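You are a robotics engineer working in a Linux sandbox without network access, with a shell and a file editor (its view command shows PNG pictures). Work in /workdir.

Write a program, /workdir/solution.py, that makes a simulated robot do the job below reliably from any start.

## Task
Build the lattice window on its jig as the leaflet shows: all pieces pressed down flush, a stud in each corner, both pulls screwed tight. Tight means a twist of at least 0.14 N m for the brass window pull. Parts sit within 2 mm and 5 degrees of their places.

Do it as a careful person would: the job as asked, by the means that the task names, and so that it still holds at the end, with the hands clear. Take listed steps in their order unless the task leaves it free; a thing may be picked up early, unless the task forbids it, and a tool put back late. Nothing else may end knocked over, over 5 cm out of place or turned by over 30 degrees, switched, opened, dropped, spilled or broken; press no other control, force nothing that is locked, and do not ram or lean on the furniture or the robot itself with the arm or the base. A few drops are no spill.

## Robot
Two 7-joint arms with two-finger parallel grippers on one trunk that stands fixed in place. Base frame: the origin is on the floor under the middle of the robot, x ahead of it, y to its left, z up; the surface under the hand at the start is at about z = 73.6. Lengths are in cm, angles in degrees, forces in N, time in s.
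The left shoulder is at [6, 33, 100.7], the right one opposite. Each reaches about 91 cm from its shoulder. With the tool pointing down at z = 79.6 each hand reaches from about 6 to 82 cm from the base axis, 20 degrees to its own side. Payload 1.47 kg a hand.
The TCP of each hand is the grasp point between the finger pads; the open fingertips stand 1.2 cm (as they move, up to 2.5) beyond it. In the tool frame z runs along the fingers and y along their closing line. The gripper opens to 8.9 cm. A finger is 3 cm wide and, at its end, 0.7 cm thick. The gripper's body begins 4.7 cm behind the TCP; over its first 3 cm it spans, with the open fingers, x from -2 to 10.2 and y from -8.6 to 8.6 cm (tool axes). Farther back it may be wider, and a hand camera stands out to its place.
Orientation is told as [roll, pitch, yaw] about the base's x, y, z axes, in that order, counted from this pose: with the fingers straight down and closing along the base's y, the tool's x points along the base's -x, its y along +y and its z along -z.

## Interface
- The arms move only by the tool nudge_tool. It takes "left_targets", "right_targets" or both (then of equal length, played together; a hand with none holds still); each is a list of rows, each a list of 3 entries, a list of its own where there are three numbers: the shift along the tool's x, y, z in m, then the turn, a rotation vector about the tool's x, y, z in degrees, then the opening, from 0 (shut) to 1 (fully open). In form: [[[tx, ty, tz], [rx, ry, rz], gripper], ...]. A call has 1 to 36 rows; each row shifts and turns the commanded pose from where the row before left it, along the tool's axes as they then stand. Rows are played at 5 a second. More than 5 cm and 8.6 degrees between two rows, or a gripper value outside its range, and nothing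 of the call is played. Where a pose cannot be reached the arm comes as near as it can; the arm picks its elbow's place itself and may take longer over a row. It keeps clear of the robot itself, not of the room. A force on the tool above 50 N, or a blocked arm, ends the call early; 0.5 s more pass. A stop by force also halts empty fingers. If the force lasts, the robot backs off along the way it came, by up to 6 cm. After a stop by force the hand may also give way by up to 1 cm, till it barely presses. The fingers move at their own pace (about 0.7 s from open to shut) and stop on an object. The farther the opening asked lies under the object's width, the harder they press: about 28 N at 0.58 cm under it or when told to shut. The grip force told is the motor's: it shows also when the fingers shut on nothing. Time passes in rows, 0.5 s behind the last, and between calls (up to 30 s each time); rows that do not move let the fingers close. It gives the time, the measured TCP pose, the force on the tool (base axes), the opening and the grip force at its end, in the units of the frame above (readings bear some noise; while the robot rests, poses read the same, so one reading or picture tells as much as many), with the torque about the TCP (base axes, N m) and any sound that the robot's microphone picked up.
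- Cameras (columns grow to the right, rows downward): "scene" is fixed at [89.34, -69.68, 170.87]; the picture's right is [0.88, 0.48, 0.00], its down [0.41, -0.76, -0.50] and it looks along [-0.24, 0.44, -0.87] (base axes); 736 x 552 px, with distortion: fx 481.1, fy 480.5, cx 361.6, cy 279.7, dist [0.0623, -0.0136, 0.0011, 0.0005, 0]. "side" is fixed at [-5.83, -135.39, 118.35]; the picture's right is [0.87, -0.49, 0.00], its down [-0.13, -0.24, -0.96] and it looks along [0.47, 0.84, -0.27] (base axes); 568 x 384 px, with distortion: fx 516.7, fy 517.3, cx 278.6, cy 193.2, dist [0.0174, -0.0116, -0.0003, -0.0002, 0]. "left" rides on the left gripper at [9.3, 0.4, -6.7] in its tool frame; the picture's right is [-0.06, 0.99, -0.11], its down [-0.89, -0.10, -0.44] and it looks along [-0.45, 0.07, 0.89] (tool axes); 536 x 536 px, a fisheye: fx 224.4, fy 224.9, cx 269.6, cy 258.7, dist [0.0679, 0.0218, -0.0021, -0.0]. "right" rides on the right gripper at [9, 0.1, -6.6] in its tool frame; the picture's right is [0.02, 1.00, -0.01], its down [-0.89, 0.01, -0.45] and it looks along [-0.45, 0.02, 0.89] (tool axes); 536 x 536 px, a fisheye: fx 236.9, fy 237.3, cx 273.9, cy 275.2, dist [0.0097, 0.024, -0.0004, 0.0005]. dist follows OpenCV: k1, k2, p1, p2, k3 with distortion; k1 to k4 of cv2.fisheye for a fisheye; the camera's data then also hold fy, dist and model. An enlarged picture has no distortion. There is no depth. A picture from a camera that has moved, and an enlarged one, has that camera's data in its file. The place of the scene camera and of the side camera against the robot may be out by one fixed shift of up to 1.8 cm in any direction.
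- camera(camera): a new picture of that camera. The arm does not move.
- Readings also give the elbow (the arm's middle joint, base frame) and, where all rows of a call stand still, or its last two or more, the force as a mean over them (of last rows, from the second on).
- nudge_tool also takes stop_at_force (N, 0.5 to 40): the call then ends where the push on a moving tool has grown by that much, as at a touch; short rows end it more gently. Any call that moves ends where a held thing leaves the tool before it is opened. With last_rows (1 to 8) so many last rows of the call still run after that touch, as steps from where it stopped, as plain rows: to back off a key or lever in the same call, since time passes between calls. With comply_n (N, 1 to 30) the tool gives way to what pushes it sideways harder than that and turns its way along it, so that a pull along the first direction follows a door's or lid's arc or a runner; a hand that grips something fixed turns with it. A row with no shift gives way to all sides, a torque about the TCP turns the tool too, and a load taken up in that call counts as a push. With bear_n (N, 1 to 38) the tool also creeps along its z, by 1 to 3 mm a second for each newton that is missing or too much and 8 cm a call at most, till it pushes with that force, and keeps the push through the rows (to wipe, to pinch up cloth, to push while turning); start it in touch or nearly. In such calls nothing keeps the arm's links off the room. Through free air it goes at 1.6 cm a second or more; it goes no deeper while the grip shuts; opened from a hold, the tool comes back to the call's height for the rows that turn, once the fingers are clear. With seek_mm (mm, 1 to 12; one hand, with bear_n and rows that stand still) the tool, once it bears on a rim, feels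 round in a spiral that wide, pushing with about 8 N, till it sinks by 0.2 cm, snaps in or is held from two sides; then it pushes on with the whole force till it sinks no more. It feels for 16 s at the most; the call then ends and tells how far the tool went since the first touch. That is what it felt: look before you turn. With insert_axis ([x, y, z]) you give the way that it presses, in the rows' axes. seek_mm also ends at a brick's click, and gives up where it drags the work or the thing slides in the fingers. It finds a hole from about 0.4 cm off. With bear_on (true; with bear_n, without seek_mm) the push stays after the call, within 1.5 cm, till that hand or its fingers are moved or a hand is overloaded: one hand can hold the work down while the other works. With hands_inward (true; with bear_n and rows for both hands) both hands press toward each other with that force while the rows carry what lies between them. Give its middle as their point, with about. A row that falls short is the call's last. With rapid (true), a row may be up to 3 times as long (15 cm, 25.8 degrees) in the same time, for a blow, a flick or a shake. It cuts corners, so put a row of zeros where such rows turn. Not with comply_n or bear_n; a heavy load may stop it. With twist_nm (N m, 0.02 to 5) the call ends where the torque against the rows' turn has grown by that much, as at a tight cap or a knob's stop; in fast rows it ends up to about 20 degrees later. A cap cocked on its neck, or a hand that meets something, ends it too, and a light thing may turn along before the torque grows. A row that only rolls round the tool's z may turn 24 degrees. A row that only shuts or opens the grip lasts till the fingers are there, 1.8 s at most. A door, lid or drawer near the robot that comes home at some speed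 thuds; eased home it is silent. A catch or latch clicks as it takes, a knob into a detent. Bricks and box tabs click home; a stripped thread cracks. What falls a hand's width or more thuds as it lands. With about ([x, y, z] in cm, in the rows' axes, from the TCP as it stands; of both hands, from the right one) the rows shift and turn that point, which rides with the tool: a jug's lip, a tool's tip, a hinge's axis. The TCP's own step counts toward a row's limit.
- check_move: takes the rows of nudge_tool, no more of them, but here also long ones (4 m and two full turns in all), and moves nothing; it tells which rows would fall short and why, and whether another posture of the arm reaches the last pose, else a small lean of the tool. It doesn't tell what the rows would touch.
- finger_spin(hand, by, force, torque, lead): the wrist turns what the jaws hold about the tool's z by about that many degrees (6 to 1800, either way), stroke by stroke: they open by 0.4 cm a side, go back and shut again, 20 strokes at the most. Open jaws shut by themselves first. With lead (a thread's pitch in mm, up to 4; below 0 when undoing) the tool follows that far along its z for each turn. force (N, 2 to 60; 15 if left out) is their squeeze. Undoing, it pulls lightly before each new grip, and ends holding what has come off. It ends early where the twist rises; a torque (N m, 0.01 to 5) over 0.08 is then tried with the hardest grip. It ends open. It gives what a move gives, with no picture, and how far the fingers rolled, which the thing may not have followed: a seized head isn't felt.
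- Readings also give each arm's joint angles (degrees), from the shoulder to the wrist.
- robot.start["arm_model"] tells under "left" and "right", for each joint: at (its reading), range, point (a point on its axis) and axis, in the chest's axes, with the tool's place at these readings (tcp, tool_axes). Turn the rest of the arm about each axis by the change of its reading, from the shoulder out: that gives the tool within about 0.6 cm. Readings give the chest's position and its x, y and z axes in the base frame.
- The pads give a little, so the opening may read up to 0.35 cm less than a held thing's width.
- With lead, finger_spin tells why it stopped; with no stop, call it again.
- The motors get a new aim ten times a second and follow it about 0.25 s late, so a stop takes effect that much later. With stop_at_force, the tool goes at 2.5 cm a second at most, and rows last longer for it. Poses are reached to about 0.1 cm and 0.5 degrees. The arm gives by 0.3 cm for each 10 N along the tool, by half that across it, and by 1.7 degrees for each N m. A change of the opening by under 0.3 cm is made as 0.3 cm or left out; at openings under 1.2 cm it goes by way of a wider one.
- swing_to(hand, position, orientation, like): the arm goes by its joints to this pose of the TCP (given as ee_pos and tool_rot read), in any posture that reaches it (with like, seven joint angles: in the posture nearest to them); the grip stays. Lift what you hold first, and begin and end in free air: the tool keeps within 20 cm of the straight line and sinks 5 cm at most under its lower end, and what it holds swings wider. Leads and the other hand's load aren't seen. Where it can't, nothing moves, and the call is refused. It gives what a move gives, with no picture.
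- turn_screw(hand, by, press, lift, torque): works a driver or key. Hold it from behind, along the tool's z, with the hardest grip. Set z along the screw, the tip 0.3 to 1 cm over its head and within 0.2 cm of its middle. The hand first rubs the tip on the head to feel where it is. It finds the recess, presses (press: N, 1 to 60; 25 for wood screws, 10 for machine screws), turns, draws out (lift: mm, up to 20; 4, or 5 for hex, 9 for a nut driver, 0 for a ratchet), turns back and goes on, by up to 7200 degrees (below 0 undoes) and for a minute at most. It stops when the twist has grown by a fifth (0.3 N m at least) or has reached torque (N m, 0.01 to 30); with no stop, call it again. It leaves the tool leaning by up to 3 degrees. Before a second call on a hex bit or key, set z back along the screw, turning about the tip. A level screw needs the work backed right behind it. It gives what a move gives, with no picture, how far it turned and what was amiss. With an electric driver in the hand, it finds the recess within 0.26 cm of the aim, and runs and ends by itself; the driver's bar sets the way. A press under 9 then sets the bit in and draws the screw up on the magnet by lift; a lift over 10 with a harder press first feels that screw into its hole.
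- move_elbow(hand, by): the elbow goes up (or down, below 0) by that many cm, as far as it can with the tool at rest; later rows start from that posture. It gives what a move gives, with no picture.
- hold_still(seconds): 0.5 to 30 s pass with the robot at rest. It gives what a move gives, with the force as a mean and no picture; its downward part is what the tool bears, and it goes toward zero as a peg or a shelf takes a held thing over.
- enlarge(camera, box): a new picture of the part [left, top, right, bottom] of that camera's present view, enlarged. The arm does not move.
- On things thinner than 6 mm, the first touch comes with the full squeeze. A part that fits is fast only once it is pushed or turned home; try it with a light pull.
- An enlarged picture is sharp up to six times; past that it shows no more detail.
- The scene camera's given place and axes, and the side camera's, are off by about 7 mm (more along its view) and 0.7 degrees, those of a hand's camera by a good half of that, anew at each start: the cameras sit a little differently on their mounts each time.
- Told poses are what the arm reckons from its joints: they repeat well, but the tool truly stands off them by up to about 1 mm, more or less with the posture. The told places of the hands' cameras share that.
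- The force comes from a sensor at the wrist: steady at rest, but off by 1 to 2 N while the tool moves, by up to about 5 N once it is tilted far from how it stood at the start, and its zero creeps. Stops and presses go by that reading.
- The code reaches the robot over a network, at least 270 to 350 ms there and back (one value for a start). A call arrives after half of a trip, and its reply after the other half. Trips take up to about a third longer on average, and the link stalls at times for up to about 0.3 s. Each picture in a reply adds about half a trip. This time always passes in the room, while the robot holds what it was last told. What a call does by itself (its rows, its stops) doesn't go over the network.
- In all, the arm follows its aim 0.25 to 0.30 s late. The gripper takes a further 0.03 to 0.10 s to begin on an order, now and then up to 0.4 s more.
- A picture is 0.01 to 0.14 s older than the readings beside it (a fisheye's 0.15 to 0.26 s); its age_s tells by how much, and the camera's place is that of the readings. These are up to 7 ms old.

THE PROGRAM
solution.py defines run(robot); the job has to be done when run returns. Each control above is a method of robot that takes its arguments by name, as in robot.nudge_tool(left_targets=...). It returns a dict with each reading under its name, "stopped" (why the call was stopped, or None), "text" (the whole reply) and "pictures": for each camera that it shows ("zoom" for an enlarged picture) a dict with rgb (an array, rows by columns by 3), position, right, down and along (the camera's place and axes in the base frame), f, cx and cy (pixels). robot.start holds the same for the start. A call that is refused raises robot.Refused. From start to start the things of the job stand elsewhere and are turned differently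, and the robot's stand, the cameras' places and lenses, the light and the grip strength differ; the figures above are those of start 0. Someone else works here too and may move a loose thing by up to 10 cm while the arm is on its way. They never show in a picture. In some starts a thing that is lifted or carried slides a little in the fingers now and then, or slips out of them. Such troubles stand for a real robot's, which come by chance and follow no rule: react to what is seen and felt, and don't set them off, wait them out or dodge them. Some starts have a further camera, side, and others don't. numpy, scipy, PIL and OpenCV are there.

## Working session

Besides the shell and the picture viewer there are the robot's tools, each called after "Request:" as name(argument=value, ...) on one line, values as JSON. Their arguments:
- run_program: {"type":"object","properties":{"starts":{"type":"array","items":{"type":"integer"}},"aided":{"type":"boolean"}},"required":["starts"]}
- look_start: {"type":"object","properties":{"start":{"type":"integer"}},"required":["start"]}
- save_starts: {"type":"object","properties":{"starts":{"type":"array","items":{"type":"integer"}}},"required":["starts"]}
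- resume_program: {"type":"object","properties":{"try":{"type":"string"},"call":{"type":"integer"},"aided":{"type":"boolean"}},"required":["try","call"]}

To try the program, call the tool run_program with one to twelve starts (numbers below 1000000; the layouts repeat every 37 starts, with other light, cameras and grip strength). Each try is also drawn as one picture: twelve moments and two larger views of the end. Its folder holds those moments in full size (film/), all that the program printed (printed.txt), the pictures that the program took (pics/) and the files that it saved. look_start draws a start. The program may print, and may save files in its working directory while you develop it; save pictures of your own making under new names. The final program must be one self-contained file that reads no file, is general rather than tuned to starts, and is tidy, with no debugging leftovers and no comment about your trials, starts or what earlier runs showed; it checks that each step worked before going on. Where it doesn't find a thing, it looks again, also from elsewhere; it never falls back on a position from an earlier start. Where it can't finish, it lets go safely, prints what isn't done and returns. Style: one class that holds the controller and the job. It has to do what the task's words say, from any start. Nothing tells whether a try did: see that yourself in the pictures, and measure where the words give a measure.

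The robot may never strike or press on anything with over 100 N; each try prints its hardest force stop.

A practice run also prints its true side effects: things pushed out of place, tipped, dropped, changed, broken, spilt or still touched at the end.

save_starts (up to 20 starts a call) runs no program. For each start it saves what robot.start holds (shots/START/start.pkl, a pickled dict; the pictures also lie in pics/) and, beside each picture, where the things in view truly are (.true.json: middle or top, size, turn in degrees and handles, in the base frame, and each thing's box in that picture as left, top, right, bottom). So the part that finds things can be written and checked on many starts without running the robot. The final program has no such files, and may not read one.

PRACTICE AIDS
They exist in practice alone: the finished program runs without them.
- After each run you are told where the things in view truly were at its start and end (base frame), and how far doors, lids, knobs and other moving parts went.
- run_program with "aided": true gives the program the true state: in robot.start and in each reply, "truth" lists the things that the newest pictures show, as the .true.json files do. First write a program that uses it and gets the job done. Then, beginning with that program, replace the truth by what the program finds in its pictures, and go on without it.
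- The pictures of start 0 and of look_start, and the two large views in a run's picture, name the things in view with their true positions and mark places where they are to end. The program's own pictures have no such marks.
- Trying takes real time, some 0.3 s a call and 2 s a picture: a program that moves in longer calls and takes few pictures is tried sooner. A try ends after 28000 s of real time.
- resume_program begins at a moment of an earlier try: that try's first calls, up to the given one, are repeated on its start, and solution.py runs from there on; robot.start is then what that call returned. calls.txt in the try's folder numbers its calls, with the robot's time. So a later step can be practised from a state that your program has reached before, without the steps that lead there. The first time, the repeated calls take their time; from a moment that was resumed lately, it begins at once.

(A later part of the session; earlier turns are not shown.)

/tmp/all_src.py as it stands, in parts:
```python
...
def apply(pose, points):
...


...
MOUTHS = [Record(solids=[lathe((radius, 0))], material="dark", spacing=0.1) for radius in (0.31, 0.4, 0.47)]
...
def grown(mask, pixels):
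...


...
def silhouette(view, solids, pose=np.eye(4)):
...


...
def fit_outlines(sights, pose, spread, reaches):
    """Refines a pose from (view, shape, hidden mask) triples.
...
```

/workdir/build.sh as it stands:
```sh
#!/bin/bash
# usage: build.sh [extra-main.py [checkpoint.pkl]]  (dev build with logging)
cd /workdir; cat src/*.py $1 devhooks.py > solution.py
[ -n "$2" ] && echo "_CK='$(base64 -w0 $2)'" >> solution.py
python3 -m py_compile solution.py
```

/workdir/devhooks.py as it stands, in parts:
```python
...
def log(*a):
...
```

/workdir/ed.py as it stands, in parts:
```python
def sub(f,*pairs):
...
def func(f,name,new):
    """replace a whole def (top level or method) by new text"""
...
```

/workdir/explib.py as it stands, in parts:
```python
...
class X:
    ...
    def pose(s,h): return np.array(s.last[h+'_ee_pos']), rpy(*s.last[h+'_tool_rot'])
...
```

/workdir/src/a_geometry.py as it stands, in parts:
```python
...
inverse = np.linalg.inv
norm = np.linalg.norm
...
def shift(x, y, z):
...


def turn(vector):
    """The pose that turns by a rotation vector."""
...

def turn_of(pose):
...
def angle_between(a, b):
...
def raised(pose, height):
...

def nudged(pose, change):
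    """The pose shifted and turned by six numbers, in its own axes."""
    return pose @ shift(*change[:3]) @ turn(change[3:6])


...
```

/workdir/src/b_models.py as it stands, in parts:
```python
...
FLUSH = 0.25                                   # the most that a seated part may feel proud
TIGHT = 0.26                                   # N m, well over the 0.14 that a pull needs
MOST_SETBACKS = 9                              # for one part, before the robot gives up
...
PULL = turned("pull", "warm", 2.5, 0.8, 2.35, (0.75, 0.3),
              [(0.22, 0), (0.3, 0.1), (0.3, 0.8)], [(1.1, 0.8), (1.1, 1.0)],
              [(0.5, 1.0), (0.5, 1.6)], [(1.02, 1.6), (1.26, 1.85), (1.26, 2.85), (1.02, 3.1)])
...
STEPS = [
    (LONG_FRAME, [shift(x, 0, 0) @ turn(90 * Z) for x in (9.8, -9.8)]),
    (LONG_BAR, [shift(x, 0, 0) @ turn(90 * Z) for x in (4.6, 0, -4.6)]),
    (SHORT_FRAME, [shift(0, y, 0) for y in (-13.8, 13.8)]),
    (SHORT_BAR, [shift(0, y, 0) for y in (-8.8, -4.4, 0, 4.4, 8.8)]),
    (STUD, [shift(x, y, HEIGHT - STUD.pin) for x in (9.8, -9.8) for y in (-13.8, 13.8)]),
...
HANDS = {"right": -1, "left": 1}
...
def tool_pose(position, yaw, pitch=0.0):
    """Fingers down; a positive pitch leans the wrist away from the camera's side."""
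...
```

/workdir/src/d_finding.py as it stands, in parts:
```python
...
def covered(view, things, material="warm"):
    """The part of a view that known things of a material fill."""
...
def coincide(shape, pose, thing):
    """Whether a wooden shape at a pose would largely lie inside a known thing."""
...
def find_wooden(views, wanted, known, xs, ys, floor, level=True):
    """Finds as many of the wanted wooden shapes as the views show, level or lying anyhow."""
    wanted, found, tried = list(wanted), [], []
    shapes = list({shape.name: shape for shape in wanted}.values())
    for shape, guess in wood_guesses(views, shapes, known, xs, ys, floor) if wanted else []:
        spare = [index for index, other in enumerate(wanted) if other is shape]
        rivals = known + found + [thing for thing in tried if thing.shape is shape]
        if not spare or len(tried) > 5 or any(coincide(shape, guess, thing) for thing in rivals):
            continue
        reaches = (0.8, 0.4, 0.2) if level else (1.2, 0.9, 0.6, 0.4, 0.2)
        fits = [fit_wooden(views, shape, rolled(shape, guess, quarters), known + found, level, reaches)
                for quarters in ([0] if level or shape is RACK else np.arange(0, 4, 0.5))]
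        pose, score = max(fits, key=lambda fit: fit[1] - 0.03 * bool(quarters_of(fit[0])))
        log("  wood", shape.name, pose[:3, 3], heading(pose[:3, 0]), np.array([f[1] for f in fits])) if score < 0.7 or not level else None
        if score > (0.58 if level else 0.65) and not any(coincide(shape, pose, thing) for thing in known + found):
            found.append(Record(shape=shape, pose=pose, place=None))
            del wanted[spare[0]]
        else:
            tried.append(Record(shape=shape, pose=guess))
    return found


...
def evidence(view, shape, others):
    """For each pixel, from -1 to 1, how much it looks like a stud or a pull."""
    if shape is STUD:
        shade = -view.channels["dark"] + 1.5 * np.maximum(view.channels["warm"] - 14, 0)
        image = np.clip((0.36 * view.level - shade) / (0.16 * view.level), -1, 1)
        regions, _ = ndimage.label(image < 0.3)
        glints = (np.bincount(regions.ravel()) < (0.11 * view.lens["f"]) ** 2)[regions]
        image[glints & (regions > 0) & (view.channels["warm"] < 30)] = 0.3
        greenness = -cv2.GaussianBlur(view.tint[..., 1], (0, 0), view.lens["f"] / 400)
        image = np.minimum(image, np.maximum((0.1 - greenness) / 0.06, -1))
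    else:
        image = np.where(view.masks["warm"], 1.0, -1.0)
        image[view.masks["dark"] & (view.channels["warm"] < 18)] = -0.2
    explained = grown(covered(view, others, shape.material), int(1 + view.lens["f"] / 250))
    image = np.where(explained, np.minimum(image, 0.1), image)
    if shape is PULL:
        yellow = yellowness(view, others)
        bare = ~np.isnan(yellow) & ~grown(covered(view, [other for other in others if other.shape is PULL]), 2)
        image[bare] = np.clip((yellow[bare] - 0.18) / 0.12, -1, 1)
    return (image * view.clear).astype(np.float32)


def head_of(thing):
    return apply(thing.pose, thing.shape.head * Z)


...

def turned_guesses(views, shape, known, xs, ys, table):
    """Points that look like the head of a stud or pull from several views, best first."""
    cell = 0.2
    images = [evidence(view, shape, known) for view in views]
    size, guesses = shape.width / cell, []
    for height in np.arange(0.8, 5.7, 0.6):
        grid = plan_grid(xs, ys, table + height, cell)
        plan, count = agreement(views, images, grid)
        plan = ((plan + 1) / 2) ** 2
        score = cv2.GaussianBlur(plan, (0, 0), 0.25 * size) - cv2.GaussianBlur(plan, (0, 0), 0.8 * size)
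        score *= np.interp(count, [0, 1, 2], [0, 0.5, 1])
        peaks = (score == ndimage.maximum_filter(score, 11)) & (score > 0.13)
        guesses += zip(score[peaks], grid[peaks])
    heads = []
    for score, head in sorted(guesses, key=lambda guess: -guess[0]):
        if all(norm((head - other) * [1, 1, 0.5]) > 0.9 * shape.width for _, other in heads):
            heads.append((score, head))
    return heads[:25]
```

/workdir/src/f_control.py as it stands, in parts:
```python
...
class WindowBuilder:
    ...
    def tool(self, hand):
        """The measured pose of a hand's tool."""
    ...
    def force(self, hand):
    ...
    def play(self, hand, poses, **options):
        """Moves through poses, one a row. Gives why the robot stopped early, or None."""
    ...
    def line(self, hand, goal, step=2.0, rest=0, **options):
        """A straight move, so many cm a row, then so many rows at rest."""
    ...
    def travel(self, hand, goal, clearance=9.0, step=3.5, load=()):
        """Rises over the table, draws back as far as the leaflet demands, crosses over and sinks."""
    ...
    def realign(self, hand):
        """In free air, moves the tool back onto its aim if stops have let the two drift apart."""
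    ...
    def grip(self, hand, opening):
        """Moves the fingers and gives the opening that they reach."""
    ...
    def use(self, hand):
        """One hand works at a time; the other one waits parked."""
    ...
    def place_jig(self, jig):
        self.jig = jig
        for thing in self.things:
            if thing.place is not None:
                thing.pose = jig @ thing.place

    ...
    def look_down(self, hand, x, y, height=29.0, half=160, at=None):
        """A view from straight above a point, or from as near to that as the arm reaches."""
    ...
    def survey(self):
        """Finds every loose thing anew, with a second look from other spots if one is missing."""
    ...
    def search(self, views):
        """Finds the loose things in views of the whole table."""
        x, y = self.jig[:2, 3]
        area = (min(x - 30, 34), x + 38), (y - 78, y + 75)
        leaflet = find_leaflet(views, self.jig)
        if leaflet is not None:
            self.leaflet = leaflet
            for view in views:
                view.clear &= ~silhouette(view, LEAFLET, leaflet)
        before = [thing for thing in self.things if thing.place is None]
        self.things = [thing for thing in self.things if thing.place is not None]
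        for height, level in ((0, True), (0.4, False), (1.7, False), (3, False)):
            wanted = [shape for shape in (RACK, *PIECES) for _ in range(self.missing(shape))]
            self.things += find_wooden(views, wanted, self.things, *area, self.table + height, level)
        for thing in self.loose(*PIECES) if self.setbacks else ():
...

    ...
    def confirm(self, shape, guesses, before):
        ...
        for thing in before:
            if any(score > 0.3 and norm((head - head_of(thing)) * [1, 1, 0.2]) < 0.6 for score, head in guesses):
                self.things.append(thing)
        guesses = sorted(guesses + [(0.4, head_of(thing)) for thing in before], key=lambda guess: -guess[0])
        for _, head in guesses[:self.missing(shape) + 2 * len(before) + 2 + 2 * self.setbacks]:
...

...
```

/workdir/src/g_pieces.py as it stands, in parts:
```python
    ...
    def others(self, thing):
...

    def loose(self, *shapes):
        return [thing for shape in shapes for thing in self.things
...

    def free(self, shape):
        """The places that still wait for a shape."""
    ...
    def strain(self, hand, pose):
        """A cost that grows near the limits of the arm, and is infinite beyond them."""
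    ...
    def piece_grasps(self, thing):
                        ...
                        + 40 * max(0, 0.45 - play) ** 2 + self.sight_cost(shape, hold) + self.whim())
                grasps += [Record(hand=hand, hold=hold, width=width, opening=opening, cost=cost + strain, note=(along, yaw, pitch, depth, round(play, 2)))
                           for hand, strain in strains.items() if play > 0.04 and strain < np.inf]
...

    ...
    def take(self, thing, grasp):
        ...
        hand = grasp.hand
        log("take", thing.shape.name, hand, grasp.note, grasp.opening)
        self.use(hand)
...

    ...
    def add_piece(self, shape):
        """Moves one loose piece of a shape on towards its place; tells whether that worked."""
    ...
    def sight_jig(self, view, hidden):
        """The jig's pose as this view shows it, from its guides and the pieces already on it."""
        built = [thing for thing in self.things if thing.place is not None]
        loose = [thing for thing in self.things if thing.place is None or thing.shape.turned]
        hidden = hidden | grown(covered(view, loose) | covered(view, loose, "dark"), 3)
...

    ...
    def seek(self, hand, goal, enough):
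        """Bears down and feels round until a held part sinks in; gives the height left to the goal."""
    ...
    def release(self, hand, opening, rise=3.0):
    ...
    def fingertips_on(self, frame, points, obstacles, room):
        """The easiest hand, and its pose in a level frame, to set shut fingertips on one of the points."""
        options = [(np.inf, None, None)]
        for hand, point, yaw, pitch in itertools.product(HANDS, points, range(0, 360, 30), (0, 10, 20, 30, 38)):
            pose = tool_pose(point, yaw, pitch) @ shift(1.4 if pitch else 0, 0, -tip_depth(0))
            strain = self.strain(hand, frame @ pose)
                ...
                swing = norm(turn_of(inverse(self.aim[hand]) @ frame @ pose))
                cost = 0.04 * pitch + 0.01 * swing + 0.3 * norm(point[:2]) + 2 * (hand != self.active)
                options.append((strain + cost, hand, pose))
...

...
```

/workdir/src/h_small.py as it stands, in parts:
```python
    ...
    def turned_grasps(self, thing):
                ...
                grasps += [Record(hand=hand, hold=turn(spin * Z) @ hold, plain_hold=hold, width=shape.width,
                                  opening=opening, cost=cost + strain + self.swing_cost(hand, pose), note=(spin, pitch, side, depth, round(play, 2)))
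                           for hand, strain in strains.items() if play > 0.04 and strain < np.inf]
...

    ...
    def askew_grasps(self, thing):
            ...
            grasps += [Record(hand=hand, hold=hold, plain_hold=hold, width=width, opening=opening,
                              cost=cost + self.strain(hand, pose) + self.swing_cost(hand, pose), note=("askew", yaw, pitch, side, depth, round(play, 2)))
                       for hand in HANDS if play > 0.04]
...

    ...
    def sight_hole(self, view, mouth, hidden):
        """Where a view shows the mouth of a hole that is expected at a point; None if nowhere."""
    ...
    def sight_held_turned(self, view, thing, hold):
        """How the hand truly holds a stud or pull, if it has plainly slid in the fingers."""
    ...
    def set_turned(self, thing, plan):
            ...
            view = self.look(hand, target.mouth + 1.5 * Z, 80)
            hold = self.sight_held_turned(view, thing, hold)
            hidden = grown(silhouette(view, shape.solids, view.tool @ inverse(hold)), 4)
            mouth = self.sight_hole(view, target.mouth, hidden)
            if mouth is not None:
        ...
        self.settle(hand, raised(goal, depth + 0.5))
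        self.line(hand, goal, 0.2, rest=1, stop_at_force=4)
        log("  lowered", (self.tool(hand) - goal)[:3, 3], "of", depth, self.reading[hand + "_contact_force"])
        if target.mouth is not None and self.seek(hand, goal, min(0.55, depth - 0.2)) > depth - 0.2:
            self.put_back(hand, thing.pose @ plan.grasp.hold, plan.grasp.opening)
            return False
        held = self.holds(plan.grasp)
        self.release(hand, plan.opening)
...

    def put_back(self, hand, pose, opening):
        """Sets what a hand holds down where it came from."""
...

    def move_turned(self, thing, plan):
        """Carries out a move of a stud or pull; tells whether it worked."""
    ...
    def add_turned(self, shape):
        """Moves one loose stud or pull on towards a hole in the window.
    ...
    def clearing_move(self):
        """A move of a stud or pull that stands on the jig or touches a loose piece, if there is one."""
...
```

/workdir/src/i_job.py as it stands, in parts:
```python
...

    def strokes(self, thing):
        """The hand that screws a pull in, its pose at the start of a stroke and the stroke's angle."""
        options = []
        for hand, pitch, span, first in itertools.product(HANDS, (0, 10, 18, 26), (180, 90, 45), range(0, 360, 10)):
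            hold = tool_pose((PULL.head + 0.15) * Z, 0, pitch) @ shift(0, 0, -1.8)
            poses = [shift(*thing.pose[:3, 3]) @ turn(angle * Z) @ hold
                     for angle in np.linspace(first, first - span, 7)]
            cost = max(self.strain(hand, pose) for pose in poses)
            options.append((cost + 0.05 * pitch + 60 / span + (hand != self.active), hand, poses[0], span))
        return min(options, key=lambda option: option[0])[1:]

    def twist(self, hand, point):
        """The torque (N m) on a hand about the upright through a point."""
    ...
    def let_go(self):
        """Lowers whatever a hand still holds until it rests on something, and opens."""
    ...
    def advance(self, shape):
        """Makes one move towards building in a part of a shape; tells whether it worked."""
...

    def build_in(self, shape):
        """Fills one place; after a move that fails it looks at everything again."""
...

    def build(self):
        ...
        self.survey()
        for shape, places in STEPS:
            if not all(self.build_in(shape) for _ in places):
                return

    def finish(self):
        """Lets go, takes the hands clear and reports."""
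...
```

```bash
cd /workdir && cat ed.py
cat > /tmp/e.py <<'E'
from ed import *
sub('src/b_models.py','TIGHT = 0.26  ','TIGHT = 0.22  ')
sub('src/d_finding.py','def head_of(thing):','''def still_there(views, thing, others):
    """Whether views show a thing where it belongs; true also where they don't show that spot."""
    shape, alike = thing.shape, []
    for view in sorted(views, key=lambda view: norm((view.pose - thing.pose)[:2, 3]))[:2]:
        looks = evidence(view, shape, others) > 0 if shape.turned else view.masks["warm"]
        solids = shape.solids[-1:] if shape.turned else shape.solids
        alike.extend(looks[silhouette(view, solids, thing.pose) & view.clear])
    log("  THERE?", shape.name, len(alike), np.mean(alike)) if len(alike) and np.mean(alike) < (0.5 if shape.turned else 0.85) else None
    return len(alike) < 100 or np.mean(alike) > (0.25 if shape.turned else 0.6)


def head_of(thing):''')
sub('src/f_control.py','''        self.things = [thing for thing in self.things if thing.place is not None]
''','''        self.things = [thing for thing in self.built() if still_there(views, thing, self.others(thing))]
''','''"""Finds the loose things in views of the whole table."""''','''"""Finds the loose things in views of the whole table, also those that left the window."""''',
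'''        for thing in self.things:
            if thing.place is not None:
                thing.pose = jig @ thing.place''','''        for thing in self.built():
            thing.pose = jig @ thing.place''')
sub('src/g_pieces.py','''    def loose(self, *shapes):''','''    def built(self):
        return [thing for thing in self.things if thing.place is not None]

    def loose(self, *shapes):''',
'''        built = [thing for thing in self.things if thing.place is not None]
''','''        built = self.built()
''',
'cost = 0.04 * pitch + 0.01 * swing','cost = 0.002 * pitch ** 2 + 0.01 * swing')
sub('src/h_small.py','''        self.line(hand, goal, 0.2, rest=1, stop_at_force=4)
        log("  lowered", (self.tool(hand) - goal)[:3, 3], "of", depth, self.reading[hand + "_contact_force"])
        if target.mouth is not None and self.seek(hand, goal, min(0.55, depth - 0.2)) > depth - 0.2:
            self.put_back(hand, thing.pose @ plan.grasp.hold, plan.grasp.opening)
            return False
''','''        threaded = shape is PULL and target.place is not None
        if not (threaded and self.dip(hand, raised(goal, depth - 0.16))):
            self.line(hand, goal, 0.2, rest=1, stop_at_force=4)
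            log("  lowered", (self.tool(hand) - goal)[:3, 3], "of", depth, self.reading[hand + "_contact_force"])
            if target.mouth is not None and self.seek(hand, goal, min(0.55, depth - 0.2)) > depth - 0.2:
                self.put_back(hand, thing.pose @ plan.grasp.hold, plan.grasp.opening)
                return False
''','''    def put_back(self, hand, pose, opening):''','''    def dip(self, hand, pose):
        """Dips the tip of a held pull into its hole; tells whether it met nothing.

        It is best dropped from there: its thread catches with a jerk, which
        a firm grip would pass on to the window.
        """
        idle = self.force(hand)
        stopped = self.line(hand, pose, 0.17, rest=3, stop_at_force=4)
        log("  DIP", (self.tool(hand) - pose)[:3, 3], self.force(hand) - idle, bool(stopped))
        return not stopped and norm(self.force(hand) - idle) < 1.3

    def put_back(self, hand, pose, opening):''')
func('src/i_job.py','strokes','''    def strokes(self, thing):
        """The hand that screws a pull in, its pose at the start of a stroke and the stroke's angle."""
        options = []
        for hand, pitch, span in itertools.product(HANDS, (0, 10, 18, 26), (180, 90, 45)):
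            hold = tool_pose((PULL.head + 0.15) * Z, 0, pitch) @ shift(0, 0, -1.8)
            for first in range(0, 360, 10):
                poses = [shift(*thing.pose[:3, 3]) @ turn(angle * Z) @ hold
                         for angle in np.linspace(first, first - span, 7)]
                cost = max(self.strain(hand, pose) for pose in poses) + 0.05 * pitch + 60 / span
                options.append((cost + 0.2 * (hand != self.active), hand, poses[0], span))
        return min(options, key=operator.itemgetter(0))[1:]
''')
func('src/i_job.py','screw','''    def stroke(self, hand, start, axis, angle, span):
        """Turns a gripped pull on from an angle, slowly once it binds; gives the angle reached."""
        twist, idle = 0.0, self.twist(hand, axis)
        if all(abs(self.grip(hand, 0.0) - PULL.width) > 0.5 for _ in range(2)):
            return None
        while twist < TIGHT + 0.05 and angle < span:
            if twist < 0.06:
                angles = np.linspace(angle, span, int(span - angle) // 3 + 2)[1:]
                if not self.play(hand, [spun(start, axis, -at) for at in angles], twist_nm=0.08):
                    return span
                angle = norm(turn_of(inverse(start) @ self.tool(hand)))
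            angle += 2
            self.play(hand, [spun(start, axis, -angle)] * 3)
            twist = self.twist(hand, axis) - idle
        return angle

    def screw(self, thing):
        """Turns a pull in, stroke by stroke; tells whether it is tight.

        The sensor's zero drifts as the wrist turns, so the twist that counts
        is the one that vanishes when the fingers open.
        """
        hand, start, span = self.strokes(thing)
        axis = thing.pose[:3, 3].copy()
        log("screw", hand, angle_between(start[:3, 2], -Z), span)
        self.use(hand)
        self.opening[hand] = 3.7
        if self.travel(hand, raised(start, 2.5)) or self.line(hand, start, 0.4, rest=2, stop_at_force=6):
            return False
        angle = total = twist = 0.0
        while twist < TIGHT and total < 6 * 360:
            angle = self.stroke(hand, start, axis, angle, span)
            if angle is None:
                break
            gripped = self.twist(hand, axis)
            self.grip(hand, 3.7)
            twist = gripped - self.twist(hand, axis)
            log("  stroke", total + angle, twist) if abs(twist) > 0.06 or angle < span else None
            back = 45 * (angle // 45) * (twist < TIGHT)
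            self.play(hand, [spun(start, axis, min(at, back) - angle) for at in np.arange(0, back + 8, 7.5)])
            self.realign(hand)
            angle, total = angle - back, total + back
        self.release(hand, 3.7)
        print(f"A pull was turned up to a twist of {twist:.2f} N m.")
        return twist >= TIGHT
''')
sub('src/a_geometry.py','def nudged(pose, change):','''def spun(pose, point, angle):
    """The pose turned about the upright through a point."""
    return shift(*point) @ turn(angle * Z) @ shift(*-point) @ pose


def nudged(pose, change):''')
func('src/i_job.py','advance','''    def advance(self):
        """Makes one move in the first step that isn't done; tells whether it worked."""
        shape = next(shape for shape, _ in STEPS if self.free(shape))
        move = self.clearing_move()
        if move:
            return self.move_turned(*move)
        if not self.loose(shape):
            return False
        done = self.add_turned(shape) if shape.turned else self.add_piece(shape)
        return done and self.window_whole()

    def window_whole(self):
        """Looks whether every part that has been built in is in its place."""
        view = self.look_down(self.active, self.jig[0, 3] - 4, self.jig[1, 3], 27)
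        return all(still_there([view], thing, self.others(thing)) for thing in self.built())
''')
func('src/i_job.py','build_in','''    def build_on(self):
        """Brings the window one part further; after a move that fails it looks at everything again."""
        count, self.setbacks = len(self.built()), 0
        for _ in range(24):
            if not self.advance():
                self.let_go()
                if self.setbacks == MOST_SETBACKS:
                    break
                self.setbacks += 1
                log("SETBACK", self.setbacks)
                print(f"A move for part {count + 1} failed; looking at everything again.")
                self.survey()
            if len(self.built()) > count:
                return True
        return False
''')
sub('src/i_job.py','''        for shape, places in STEPS:
            if not all(self.build_in(shape) for _ in places):
                return
''','''        while any(self.free(shape) for shape, _ in STEPS) and self.build_on():
            pass
''')
E
python3 /tmp/e.py 2>&1 | tail -3; PYTHONPATH=/workdir python3 /tmp/e.py; ./build.sh; tail -60 src/i_job.py
```

```text
def sub(f,*pairs):
    p='/workdir/src/'+f; s=open(p).read()
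    for a,b in zip(pairs[::2],pairs[1::2]):
        assert s.count(a)==1,(s.count(a),a)
        s=s.replace(a,b)
    open(p,'w').write(s)
def func(f,name,new):
    """replace a whole def (top level or method) by new text"""
    import re
    p='/workdir/src/'+f; s=open(p).read()
    m=re.search(r'^( *)def '+name+r'\(',s,re.M); ind=len(m.group(1))
    e=re.compile(r'\n+(?=^ {0,%d}\S)|\n*\Z'%ind,re.M).search(s,m.end())
    open(p,'w').write(s[:m.start()]+(new.strip('\n')+s[e.start():] if new else s[e.end():]))
    p='/workdir/src/'+f; s=open(p).read()
                           ~~~~^^^
FileNotFoundError: [Errno 2] No such file or directory: '/workdir/src/src/b_models.py'
        for hand in HANDS:
            if self.opening[hand] == 0 and self.reading[hand + "_width"] > 0.4:
                drop = self.table + 2.5 - self.aim[hand][2, 3]
                self.line(hand, raised(self.aim[hand], drop), 0.4, stop_at_force=4)
                self.release(hand, self.reading[hand + "_width"] + 1.2)

    def advance(self, shape):
        """Makes one move towards building in a part of a shape; tells whether it worked."""
        move = self.clearing_move()
        if move:
            return self.move_turned(*move)
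        if not self.loose(shape):
            return False
        return self.add_turned(shape) if shape.turned else self.add_piece(shape)

    def build_in(self, shape):
        """Fills one place; after a move that fails it looks at everything again."""
        waiting, self.setbacks = len(self.free(shape)), 0
        for _ in range(24):
            if self.advance(shape):
                if len(self.free(shape)) < waiting:
                    return True
            elif self.setbacks < MOST_SETBACKS:
                self.setbacks += 1
                log("SETBACK", self.setbacks, (self.reading["stopped"] or "")[:80])
                self.let_go()
                self.survey()
            else:
                break
        return False

    def build(self):
        """Goes through the leaflet's steps in their order, as far as they can be done."""
        for hand in HANDS:
            self.park(hand)
        if not self.locate_jig():
            print("The jig was not found.")
            return
        self.survey()
        for shape, places in STEPS:
            if not all(self.build_in(shape) for _ in places):
                return

    def finish(self):
        """Lets go, takes the hands clear and reports."""
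        self.let_go()
        for hand in HANDS:
            self.park(hand)
            self.grip(hand, FULL_OPENING)
        left = [f"{len(self.free(shape))} x {shape.name}" for shape, _ in STEPS if self.free(shape)]
        print("Not built in: " + ", ".join(left) + "." if left else "The window is built.")


def run(robot):
    builder = WindowBuilder(robot)
    try:
        builder.build()
    except robot.Refused as refusal:
        print("A move was refused:", refusal)
    builder.finish()Traceback (most recent call last):
  File "/tmp/e.py", line 2, in <module>
    sub('src/b_models.py','TIGHT = 0.26  ','TIGHT = 0.22  ')
    ~~~^^^^^^^^^^^^^^^^^^^^^^^^^^^^^^^^^^^^^^^^^^^^^^^^^^^^^
  File "/workdir/ed.py", line 2, in sub
    p='/workdir/src/'+f; s=open(p).read()
                           ~~~~^^^
FileNotFoundError: [Errno 2] No such file or directory: '/workdir/src/src/b_models.py'
```

```bash
cd /workdir && sed -i "s#'src/#'#" /tmp/e.py && PYTHONPATH=/workdir python3 /tmp/e.py && cat > /tmp/e2.py <<'E'
from ed import *
sub('g_pieces.py',', note=(along, yaw, pitch, depth, round(play, 2)))',')','hand, grasp.note, grasp.opening)','hand, apply(grasp.hold, 2.5 * Z), round(angle_between((thing.pose @ grasp.hold)[:3, 2], -Z)), grasp.opening)')
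sub('h_small.py',', note=(spin, pitch, side, depth, round(play, 2)))',')',', note=("askew", yaw, pitch, side, depth, round(play, 2)))',')')
E
PYTHONPATH=/workdir python3 /tmp/e2.py && ./build.sh && cat > final.py <<'E'
"""src/*.py -> clean file (default /tmp/final.py), with a few lint checks"""
import ast,glob,sys,re
src=''.join(open(f).read() for f in sorted(glob.glob('/workdir/src/*.py')))
def dev(n):
    if isinstance(n,ast.IfExp): return dev(n.body)
    return isinstance(n,ast.Call) and getattr(n.func,'id','') in ('log','keep')
drop={l for n in ast.walk(ast.parse(src)) if isinstance(n,ast.Expr) and dev(n.value) for l in range(n.lineno,n.end_lineno+1)}
lines=[l for i,l in enumerate(src.split('\n'),1) if i not in drop and not l.endswith('# log')]
out='\n'.join(lines).rstrip('\n')+'\n'
tree=ast.parse(out); open(sys.argv[1] if len(sys.argv)>1 else '/tmp/final.py','w').write(out)
print(len(lines),'lines; long:',[i for i,l in enumerate(lines,1) if len(l)>110])
import builtins,symtable
top=symtable.symtable(out,'f','exec'); G={s.get_name() for s in top.get_symbols() if s.is_assigned() or s.is_imported() or s.is_namespace()}
def walk(t):
    for s in t.get_symbols():
        if s.is_global() and s.get_name() not in G and not hasattr(builtins,s.get_name()): print('undefined',s.get_name(),t.get_name())
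    for c in t.get_children(): walk(c)
walk(top)
words=re.findall(r'\w+',out)
for n in ast.walk(tree):
    if isinstance(n,ast.FunctionDef):
        if n.name not in('run','__init__') and not any((isinstance(m,ast.Name) and m.id==n.name) or (isinstance(m,ast.Attribute) and m.attr==n.name) for m in ast.walk(tree)): print('unused def',n.name)
        st={m.id for m in ast.walk(n) if isinstance(m,ast.Name) and isinstance(m.ctx,ast.Store)}|{a.arg for a in n.args.args}
        ld={m.id for m in ast.walk(n) if isinstance(m,ast.Name) and isinstance(m.ctx,ast.Load)}
        if st-ld-{'_'}: print('unused in',n.name,st-ld-{'_'})
print('unused globals',[g for g in G if words.count(g)<2 and g!='run'])
meth={n.name for c in tree.body if isinstance(c,ast.ClassDef) for n in c.body if isinstance(n,ast.FunctionDef)}
attrs={m.attr for m in ast.walk(tree) if isinstance(m,ast.Attribute) and isinstance(m.ctx,ast.Store)}
print('unknown self attrs',{m.attr for m in ast.walk(tree) if isinstance(m,ast.Attribute) and getattr(m.value,'id','')=='self'}-meth-attrs)
E
python3 final.py
```

```text
1894 lines; long: [569, 606, 1130, 1470]
unused in sight_hole {'self'}
unused in sight_held_turned {'self'}
unused globals []
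unknown self attrs set()
```

```bash
cd /workdir && sed -n '569p;606p;1130p;1470p' /tmp/final.py && cat > /tmp/e3.py <<'E'
from ed import *
func('h_small.py','sight_hole','')
func('h_small.py','sight_held_turned','')
sub('h_small.py','self.sight_held_turned(','fit_held_turned(','self.sight_hole(','find_hole(')
sub('d_finding.py','def turned_guesses(views','''def fit_held_turned(view, shape, hold):
    """How the hand truly holds a stud or pull, if it has plainly slid in the fingers."""
    guess = view.tool @ inverse(hold)
    pose, share = fit_outlines([(view, shape, None)], guess, [0.4, 0.03, 0.1, 0.5, 6, 0],
                               (0.6, 0.4, 0.25, 0.12))
    log("  in hand", (inverse(guess) @ pose)[:3, 3], turn_of(inverse(guess) @ pose), share)
    return inverse(pose) @ view.tool if share > 0.7 and norm((pose - guess)[:3, 3]) > 0.25 else hold


def find_hole(view, mouth, hidden):
    """Where a view shows the mouth of a hole that is expected at a point; None if nowhere."""
    pose, share = max((fit_outlines([(view, disc, hidden)], shift(*mouth), [0.4, 0.4, 0, 0, 0, 0],
                                    (0.6, 0.4, 0.2, 0.1)) for disc in MOUTHS), key=lambda fit: fit[1])
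    log("  hole", pose[:3, 3] - mouth, share, "view", view.index)
    return pose[:3, 3] if share > 0.6 else None


def turned_guesses(views''',
'''        if score > (0.58 if level else 0.65) and not any(coincide(shape, pose, thing) for thing in known + found):
''','''        taken = any(coincide(shape, pose, thing) for thing in known + found)
        if score > (0.58 if level else 0.65) and not taken:
''',
'''        bare = ~np.isnan(yellow) & ~grown(covered(view, [other for other in others if other.shape is PULL]), 2)
''','''        pulls = [other for other in others if other.shape is PULL]
        bare = ~np.isnan(yellow) & ~grown(covered(view, pulls), 2)
''')
sub('h_small.py','fit_held_turned(view, thing, hold)','fit_held_turned(view, shape, hold)')
sub('f_control.py','''            if any(score > 0.3 and norm((head - head_of(thing)) * [1, 1, 0.2]) < 0.6 for score, head in guesses):
''','''            if any(score > 0.3 and norm((head - head_of(thing)) * [1, 1, 0.2]) < 0.6
                   for score, head in guesses):
''')
sub('g_pieces.py','''        options = [(np.inf, None, None)]
        for hand, point, yaw, pitch in itertools.product(HANDS, points, range(0, 360, 30), (0, 10, 20, 30, 38)):
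''','''        options, pitches = [(np.inf, None, None)], (0, 10, 20, 30, 38)
        for hand, point, yaw, pitch in itertools.product(HANDS, points, range(0, 360, 30), pitches):
''')
sub('i_job.py','''            if not self.advance():
                self.let_go()
''','''            try:
                done = self.advance()
            except self.robot.Refused as refusal:
                print("A move was refused:", refusal)
                done = False
            if not done:
                self.let_go()
''','''        print("A move was refused:", refusal)
    builder.finish()''','''        print("A move was refused:", refusal)
    finally:
        builder.finish()''')
E
PYTHONPATH=/workdir python3 /tmp/e3.py && ./build.sh && python3 final.py && grep -n -B3 -A3 "def skirt" src/h_small.py
```

```text
        if score > (0.58 if level else 0.65) and not any(coincide(shape, pose, thing) for thing in known + found):
        bare = ~np.isnan(yellow) & ~grown(covered(view, [other for other in others if other.shape is PULL]), 2)
            if any(score > 0.3 and norm((head - head_of(thing)) * [1, 1, 0.2]) < 0.6 for score, head in guesses):
        for hand, point, yaw, pitch in itertools.product(HANDS, points, range(0, 360, 30), (0, 10, 20, 30, 38)):
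1905 lines; long: []
unused globals []
unknown self attrs set()
111-            plan = min(plan, self.turned_plan(thing, grasps, self.beds(thing)), key=lambda plan: plan.cost)
112-        return plan
113-
114:    def skirt(self, hand, goal):
115-        """Carries a small part round the window, whose cells it could not be fetched out of."""
116-        start, end = apply(inverse(self.jig), [self.aim[hand][:3, 3], goal[:3, 3]])[:, :2]
117-        corners = [np.array([-14.5, side * 18.5]) for side in (1, -1)]
```

Request:
run_program(starts=[18,41,37,49,38,39,40,44,45,50])

```text
start 18: the program ran to its end; ended at 1522 s after 692 calls; force stops 0; side effects: none; picture: runs/040_start18/film.png
truly, at the start (base frame, cm): long frame piece middle [58.3, -35.4, 74.5], turned 179.0 degrees; long frame piece middle [61.8, 25.0, 74.5], turned -4.0 degrees; long lattice bar middle [63.9, 30.9, 74.5], turned 2.0 degrees; long lattice bar middle [65.4, -27.5, 74.5], turned -6.0 degrees; long lattice bar middle [68.8, 49.8, 74.5], turned 34.0 degrees; short frame piece middle [54.8, -41.1, 74.5], turned -175.0 degrees; short frame piece middle [67.1, 35.4, 74.5], turned 177.0 degrees; short lattice bar middle [63.7, -31.6, 74.5], turned 0.0 degrees; short lattice bar middle [57.1, 19.6, 74.5], turned -173.0 degrees; short lattice bar middle [65.8, -18.9, 74.5], turned 4.0 degrees; short lattice bar middle [69.8, -54.0, 74.5], turned -2.0 degrees; short lattice bar middle [59.0, -47.2, 74.5], turned 9.0 degrees; iron corner stud middle [44.9, -6.3, 75.1], turned 67.0 degrees; iron corner stud middle [51.5, -21.0, 75.1], turned -79.0 degrees; iron corner stud middle [44.1, -13.2, 75.1], turned -140.0 degrees; iron corner stud middle [43.4, 11.5, 75.1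], turned -79.0 degrees
truly, at the end (base frame, cm): long frame piece middle [76.6, -0.8, 75.7], turned -90.0 degrees; long frame piece middle [57.0, -0.7, 75.7], turned -90.0 degrees; long lattice bar middle [62.2, -0.7, 75.7], turned -90.0 degrees; long lattice bar middle [71.4, -0.8, 75.7], turned 90.0 degrees; long lattice bar middle [66.8, -0.7, 75.7], turned -90.0 degrees; short frame piece middle [66.8, -14.5, 75.7], turned 180.0 degrees; short frame piece middle [66.9, 13.1, 75.7], turned 179.0 degrees; short lattice bar middle [66.8, -0.7, 75.7], turned 0.0 degrees; short lattice bar middle [66.9, 8.1, 75.7], turned 180.0 degrees; short lattice bar middle [66.9, 3.7, 75.7], turned 0.0 degrees; short lattice bar middle [66.8, -9.5, 75.7], turned 0.0 degrees; short lattice bar middle [66.8, -5.1, 75.7], turned 0.0 degrees; iron corner stud middle [76.6, -14.6, 76.5], turned 79.0 degrees; iron corner stud middle [57.1, 13.1, 76.5], turned -45.0 degrees; iron corner stud middle [57.0, -14.5, 76.5], turned -154.0 degrees; iron corner stud middle [76.7, 13.0, 76.5], turned -64.0 degrees
0.01 [-0.1, 0.5, 0.8] None
The window is built.
                                                                                                                                                                                                                                                                                                                                                                                                                                                                                                                                                                                                                                                                                                                                                                                                                                                                                                                                                                                                                                                                                                                                                                                                                                                                                      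                                                                                                                                                                                                                                                                                                                                                                                                                                                                                                                                                                                                                                                                                                                                                                                                                                                                                                                                                                                                                                                                                                                                                                                                                                                            .

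start 41: the program ran to its end; ended at 1664 s after 716 calls; force stops 0; side effects: none; picture: runs/040_start41/film.png
truly, at the start (base frame, cm): long frame piece middle [71.9, 9.9, 74.9], turned -9.0 degrees; long frame piece middle [77.6, 37.0, 74.9], turned 23.0 degrees; long lattice bar middle [70.1, 15.2, 74.9], turned 171.0 degrees; long lattice bar middle [69.3, 25.9, 74.9], turned -13.0 degrees; long lattice bar middle [67.5, -50.0, 74.9], turned 171.0 degrees; short frame piece middle [60.7, -29.5, 74.9], turned 172.0 degrees; short frame piece middle [64.0, 21.2, 74.9], turned -1.0 degrees; short lattice bar middle [64.8, -40.4, 74.9], turned -5.0 degrees; short lattice bar middle [65.9, -43.9, 74.9], turned -4.0 degrees; short lattice bar middle [61.1, -35.3, 74.9], turned -174.0 degrees; short lattice bar middle [65.4, -53.1, 74.9], turned -11.0 degrees; short lattice bar middle [54.5, -64.9, 74.9], turned -164.0 degrees; iron corner stud middle [57.3, -6.0, 75.5], turned -7.0 degrees; iron corner stud middle [52.1, 9.5, 75.5], turned -136.0 degrees; iron corner stud middle [47.7, 3.4, 75.5], turned 20.0 degrees; iron corner stud middle [48.0, -12.5, 75.5], turned 0.0 degrees
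truly, at the end (base frame, cm): long frame piece middle [80.0, -10.7, 76.1], turned 87.0 degrees; long frame piece middle [60.4, -9.8, 76.1], turned -92.0 degrees; long lattice bar middle [74.8, -10.4, 76.1], turned -92.0 degrees; long lattice bar middle [65.6, -10.0, 76.1], turned -92.0 degrees; long lattice bar middle [70.2, -10.2, 76.1], turned -92.0 degrees; short frame piece middle [69.7, -24.0, 76.1], turned 177.0 degrees; short frame piece middle [70.9, 3.5, 76.1], turned -3.0 degrees; short lattice bar middle [70.4, -5.8, 76.1], turned -3.0 degrees; short lattice bar middle [70.2, -10.2, 76.1], turned -3.0 degrees; short lattice bar middle [70.6, -1.4, 76.1], turned 178.0 degrees; short lattice bar middle [70.0, -14.6, 76.1], turned -2.0 degrees; short lattice bar middle [69.9, -19.0, 76.1], turned 177.0 degrees; iron corner stud middle [80.7, 3.1, 76.9], turned -32.0 degrees; iron corner stud middle [59.9, -23.6, 76.9], turned -155.0 degrees; iron corner stud middle [61.1, 3.9, 76.9], turned 20.0 degrees; iron corner stud middle [79.5, -24.5, 76.9], turned 27.0 degrees
0.02 [-0.4, 2.1, 0.8] None
The window is built.
                                                                                                                                                                                                                                                                                                                                                                                                                                                                                                                                                                                                                                                                                                                                                                                                                                                                                                                                                                                                                                                                                                                                                                                                                                                                                                     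                                                                                                                                                                                                                                                                                                                                                                                                                                                                                                                                                                                                                                                                                                                                                                                                                                                                                                                                                                                                                                                                                                                                                                                                                                             .

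start 37: the program ran to its end; ended at 1687 s after 736 calls; force stops 0; side effects: none; picture: runs/040_start37/film.png
truly, at the start (base frame, cm): long frame piece middle [65.6, 11.3, 74.2], turned -6.0 degrees; long frame piece middle [67.2, 15.2, 74.2], turned -6.0 degrees; long lattice bar middle [75.3, 23.7, 74.2], turned -1.0 degrees; long lattice bar middle [60.8, -48.8, 74.2], turned -2.0 degrees; long lattice bar middle [63.2, -40.3, 74.2], turned 172.0 degrees; short frame piece middle [58.6, -64.2, 74.2], turned -165.0 degrees; short frame piece middle [68.5, -35.3, 74.2], turned 174.0 degrees; short lattice bar middle [75.0, 35.7, 74.2], turned 163.0 degrees; short lattice bar middle [62.3, -45.0, 74.2], turned 2.0 degrees; short lattice bar middle [66.9, -30.1, 74.2], turned 168.0 degrees; short lattice bar middle [52.3, -54.7, 74.2], turned 11.0 degrees; short lattice bar middle [66.2, 31.5, 74.2], turned -4.0 degrees; iron corner stud middle [44.4, -12.6, 74.8], turned 21.0 degrees; iron corner stud middle [47.0, -26.4, 74.8], turned 175.0 degrees; iron corner stud middle [53.5, -27.9, 74.8], turned 179.0 degrees; iron corner stud middle [53.4, -32.6, 74.8], turned -83.0 degrees
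truly, at the end (base frame, cm): long frame piece middle [76.4, -10.6, 75.4], turned 84.0 degrees; long frame piece middle [56.9, -8.7, 75.4], turned -96.0 degrees; long lattice bar middle [62.1, -9.2, 75.4], turned -96.0 degrees; long lattice bar middle [66.6, -9.7, 75.4], turned 84.0 degrees; long lattice bar middle [71.2, -10.1, 75.4], turned -96.0 degrees; short frame piece middle [65.3, -23.4, 75.4], turned 174.0 degrees; short frame piece middle [68.0, 4.0, 75.4], turned 174.0 degrees; short lattice bar middle [67.5, -0.9, 75.4], turned 174.0 degrees; short lattice bar middle [66.2, -14.1, 75.4], turned -6.0 degrees; short lattice bar middle [66.6, -9.7, 75.4], turned 174.0 degrees; short lattice bar middle [65.8, -18.4, 75.4], turned -6.0 degrees; short lattice bar middle [67.1, -5.3, 75.4], turned -6.0 degrees; iron corner stud middle [77.7, 3.1, 76.2], turned -32.0 degrees; iron corner stud middle [58.2, 5.0, 76.2], turned -159.0 degrees; iron corner stud middle [75.1, -24.4, 76.2], turned -173.0 degrees; iron corner stud middle [55.6, -22.4, 76.2], turned -71.0 degrees
03 [-0.3, -0.4, -0.2] None
The window is built.
                                                                                                                                                                                                                                                                                                                                                                                                                                                                                                                                                                                                                                                                                                                                                                                                                                                                                                                                                                                                                                                                                                                                                                                                                                                                                                     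                                                                                                                                                                                                                                                                                                                                                                                                                                                                                                                                                                                                                                                                                                                                                                                                                                                                                                                                                                                                                                                                                                                                                                                                                                             .

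start 49: the program ran to its end; ended at 1717 s after 771 calls; force stops 0; side effects: none; picture: runs/040_start49/film.png
truly, at the start (base frame, cm): long frame piece middle [65.4, -41.3, 74.5], turned -9.0 degrees; long frame piece middle [65.2, -12.5, 74.5], turned -179.0 degrees; long lattice bar middle [65.9, -35.9, 74.5], turned 178.0 degrees; long lattice bar middle [60.2, -47.4, 74.5], turned -5.0 degrees; long lattice bar middle [60.8, 31.8, 74.5], turned 1.0 degrees; short frame piece middle [57.6, 49.3, 74.5], turned 178.0 degrees; short frame piece middle [59.0, -17.7, 74.5], turned 0.0 degrees; short lattice bar middle [62.7, -23.1, 74.5], turned 2.0 degrees; short lattice bar middle [61.8, 42.3, 74.5], turned -172.0 degrees; short lattice bar middle [58.5, -31.5, 74.5], turned 0.0 degrees; short lattice bar middle [63.1, 36.9, 74.5], turned 180.0 degrees; short lattice bar middle [72.6, 27.9, 74.5], turned -174.0 degrees; iron corner stud middle [52.3, 21.9, 75.1], turned 128.0 degrees; iron corner stud middle [44.0, 9.3, 75.1], turned -106.0 degrees; iron corner stud middle [53.6, 3.7, 75.1], turned -76.0 degrees; iron corner stud middle [59.9, -27.3, 75.1], turned -95.0 degrees
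truly, at the end (base frame, cm): long frame piece middle [56.6, 7.1, 75.7], turned 91.0 degrees; long frame piece middle [76.2, 7.3, 75.7], turned 91.0 degrees; long lattice bar middle [66.4, 7.2, 75.7], turned -89.0 degrees; long lattice bar middle [61.8, 7.1, 75.7], turned 91.0 degrees; long lattice bar middle [71.0, 7.2, 75.7], turned -89.0 degrees; short frame piece middle [66.2, 20.9, 75.7], turned -179.0 degrees; short frame piece middle [66.6, -6.6, 75.7], turned 1.0 degrees; short lattice bar middle [66.4, 2.8, 75.7], turned 1.0 degrees; short lattice bar middle [66.3, 16.0, 75.7], turned -179.0 degrees; short lattice bar middle [66.5, -1.6, 75.7], turned 1.0 degrees; short lattice bar middle [66.3, 11.6, 75.7], turned -179.0 degrees; short lattice bar middle [66.4, 7.2, 75.7], turned -179.0 degrees; iron corner stud middle [76.1, 21.0, 76.5], turned 117.0 degrees; iron corner stud middle [56.4, 20.9, 76.5], turned -105.0 degrees; iron corner stud middle [76.4, -6.5, 76.5], turned -65.0 degrees; iron corner stud middle [56.8, -6.7, 76.5], turned -63.0 degrees
ealign [ 0.23 -0.13  0.08]
The window is built.
                                                                                                                                                                                                                                                                                                                                                                                                                                                                                                                                                                                                                                                                                                                                                                                                                                                                                                                                                                                                                                                                                                                                                                                                                                                                                                                 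                                                                                                                                                                                                                                                                                                                                                                                                                                                                                                                                                                                                                                                                                                                                                                                                                                                                                                                                                                                                                                                                                                                                                                                                                                 .

start 38: the program ran to its end; ended at 1592 s after 708 calls; force stops 0; side effects: none; picture: runs/040_start38/film.png
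truly, at the start (base frame, cm): long frame piece middle [59.3, -38.2, 74.7], turned 173.0 degrees; long frame piece middle [65.4, 33.7, 74.7], turned -6.0 degrees; long lattice bar middle [56.3, -60.6, 74.7], turned 174.0 degrees; long lattice bar middle [77.0, 16.4, 74.7], turned -11.0 degrees; long lattice bar middle [63.2, 23.7, 74.7], turned -8.0 degrees; short frame piece middle [69.4, 7.5, 74.7], turned -10.0 degrees; short frame piece middle [56.7, -33.1, 74.7], turned 168.0 degrees; short lattice bar middle [56.6, -43.7, 74.7], turned -2.0 degrees; short lattice bar middle [53.2, -69.2, 74.7], turned -155.0 degrees; short lattice bar middle [53.3, -52.3, 74.7], turned -2.0 degrees; short lattice bar middle [59.7, -56.9, 74.7], turned -4.0 degrees; short lattice bar middle [61.2, 14.7, 74.7], turned 172.0 degrees; iron corner stud middle [49.0, 11.2, 75.3], turned -31.0 degrees; iron corner stud middle [47.6, 7.2, 75.3], turned -138.0 degrees; iron corner stud middle [50.9, -12.3, 75.3], turned -134.0 degrees; iron corner stud middle [54.1, -47.6, 75.3], turned -127.0 degrees
truly, at the end (base frame, cm): long frame piece middle [75.9, -14.8, 75.9], turned -97.0 degrees; long frame piece middle [56.4, -12.4, 75.9], turned -97.0 degrees; long lattice bar middle [70.7, -14.1, 75.9], turned -97.0 degrees; long lattice bar middle [66.2, -13.6, 75.9], turned -97.0 degrees; long lattice bar middle [61.6, -13.0, 75.9], turned -97.0 degrees; short frame piece middle [67.9, 0.1, 75.9], turned -7.0 degrees; short frame piece middle [64.5, -27.3, 75.9], turned 173.0 degrees; short lattice bar middle [66.7, -9.2, 75.9], turned -7.0 degrees; short lattice bar middle [65.1, -22.3, 75.9], turned 173.0 degrees; short lattice bar middle [66.2, -13.6, 75.9], turned -7.0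 degrees; short lattice bar middle [65.6, -17.9, 75.9], turned -7.0 degrees; short lattice bar middle [67.2, -4.8, 75.9], turned 173.0 degrees; iron corner stud middle [54.8, -26.1, 76.7], turned -84.0 degrees; iron corner stud middle [74.3, -28.4, 76.7], turned -162.0 degrees; iron corner stud middle [77.6, -1.1, 76.7], turned -107.0 degrees; iron corner stud middle [58.1, 1.3, 76.7], turned -70.0 degrees
ealign [-0.19 -0.01  0.2 ]
The window is built.
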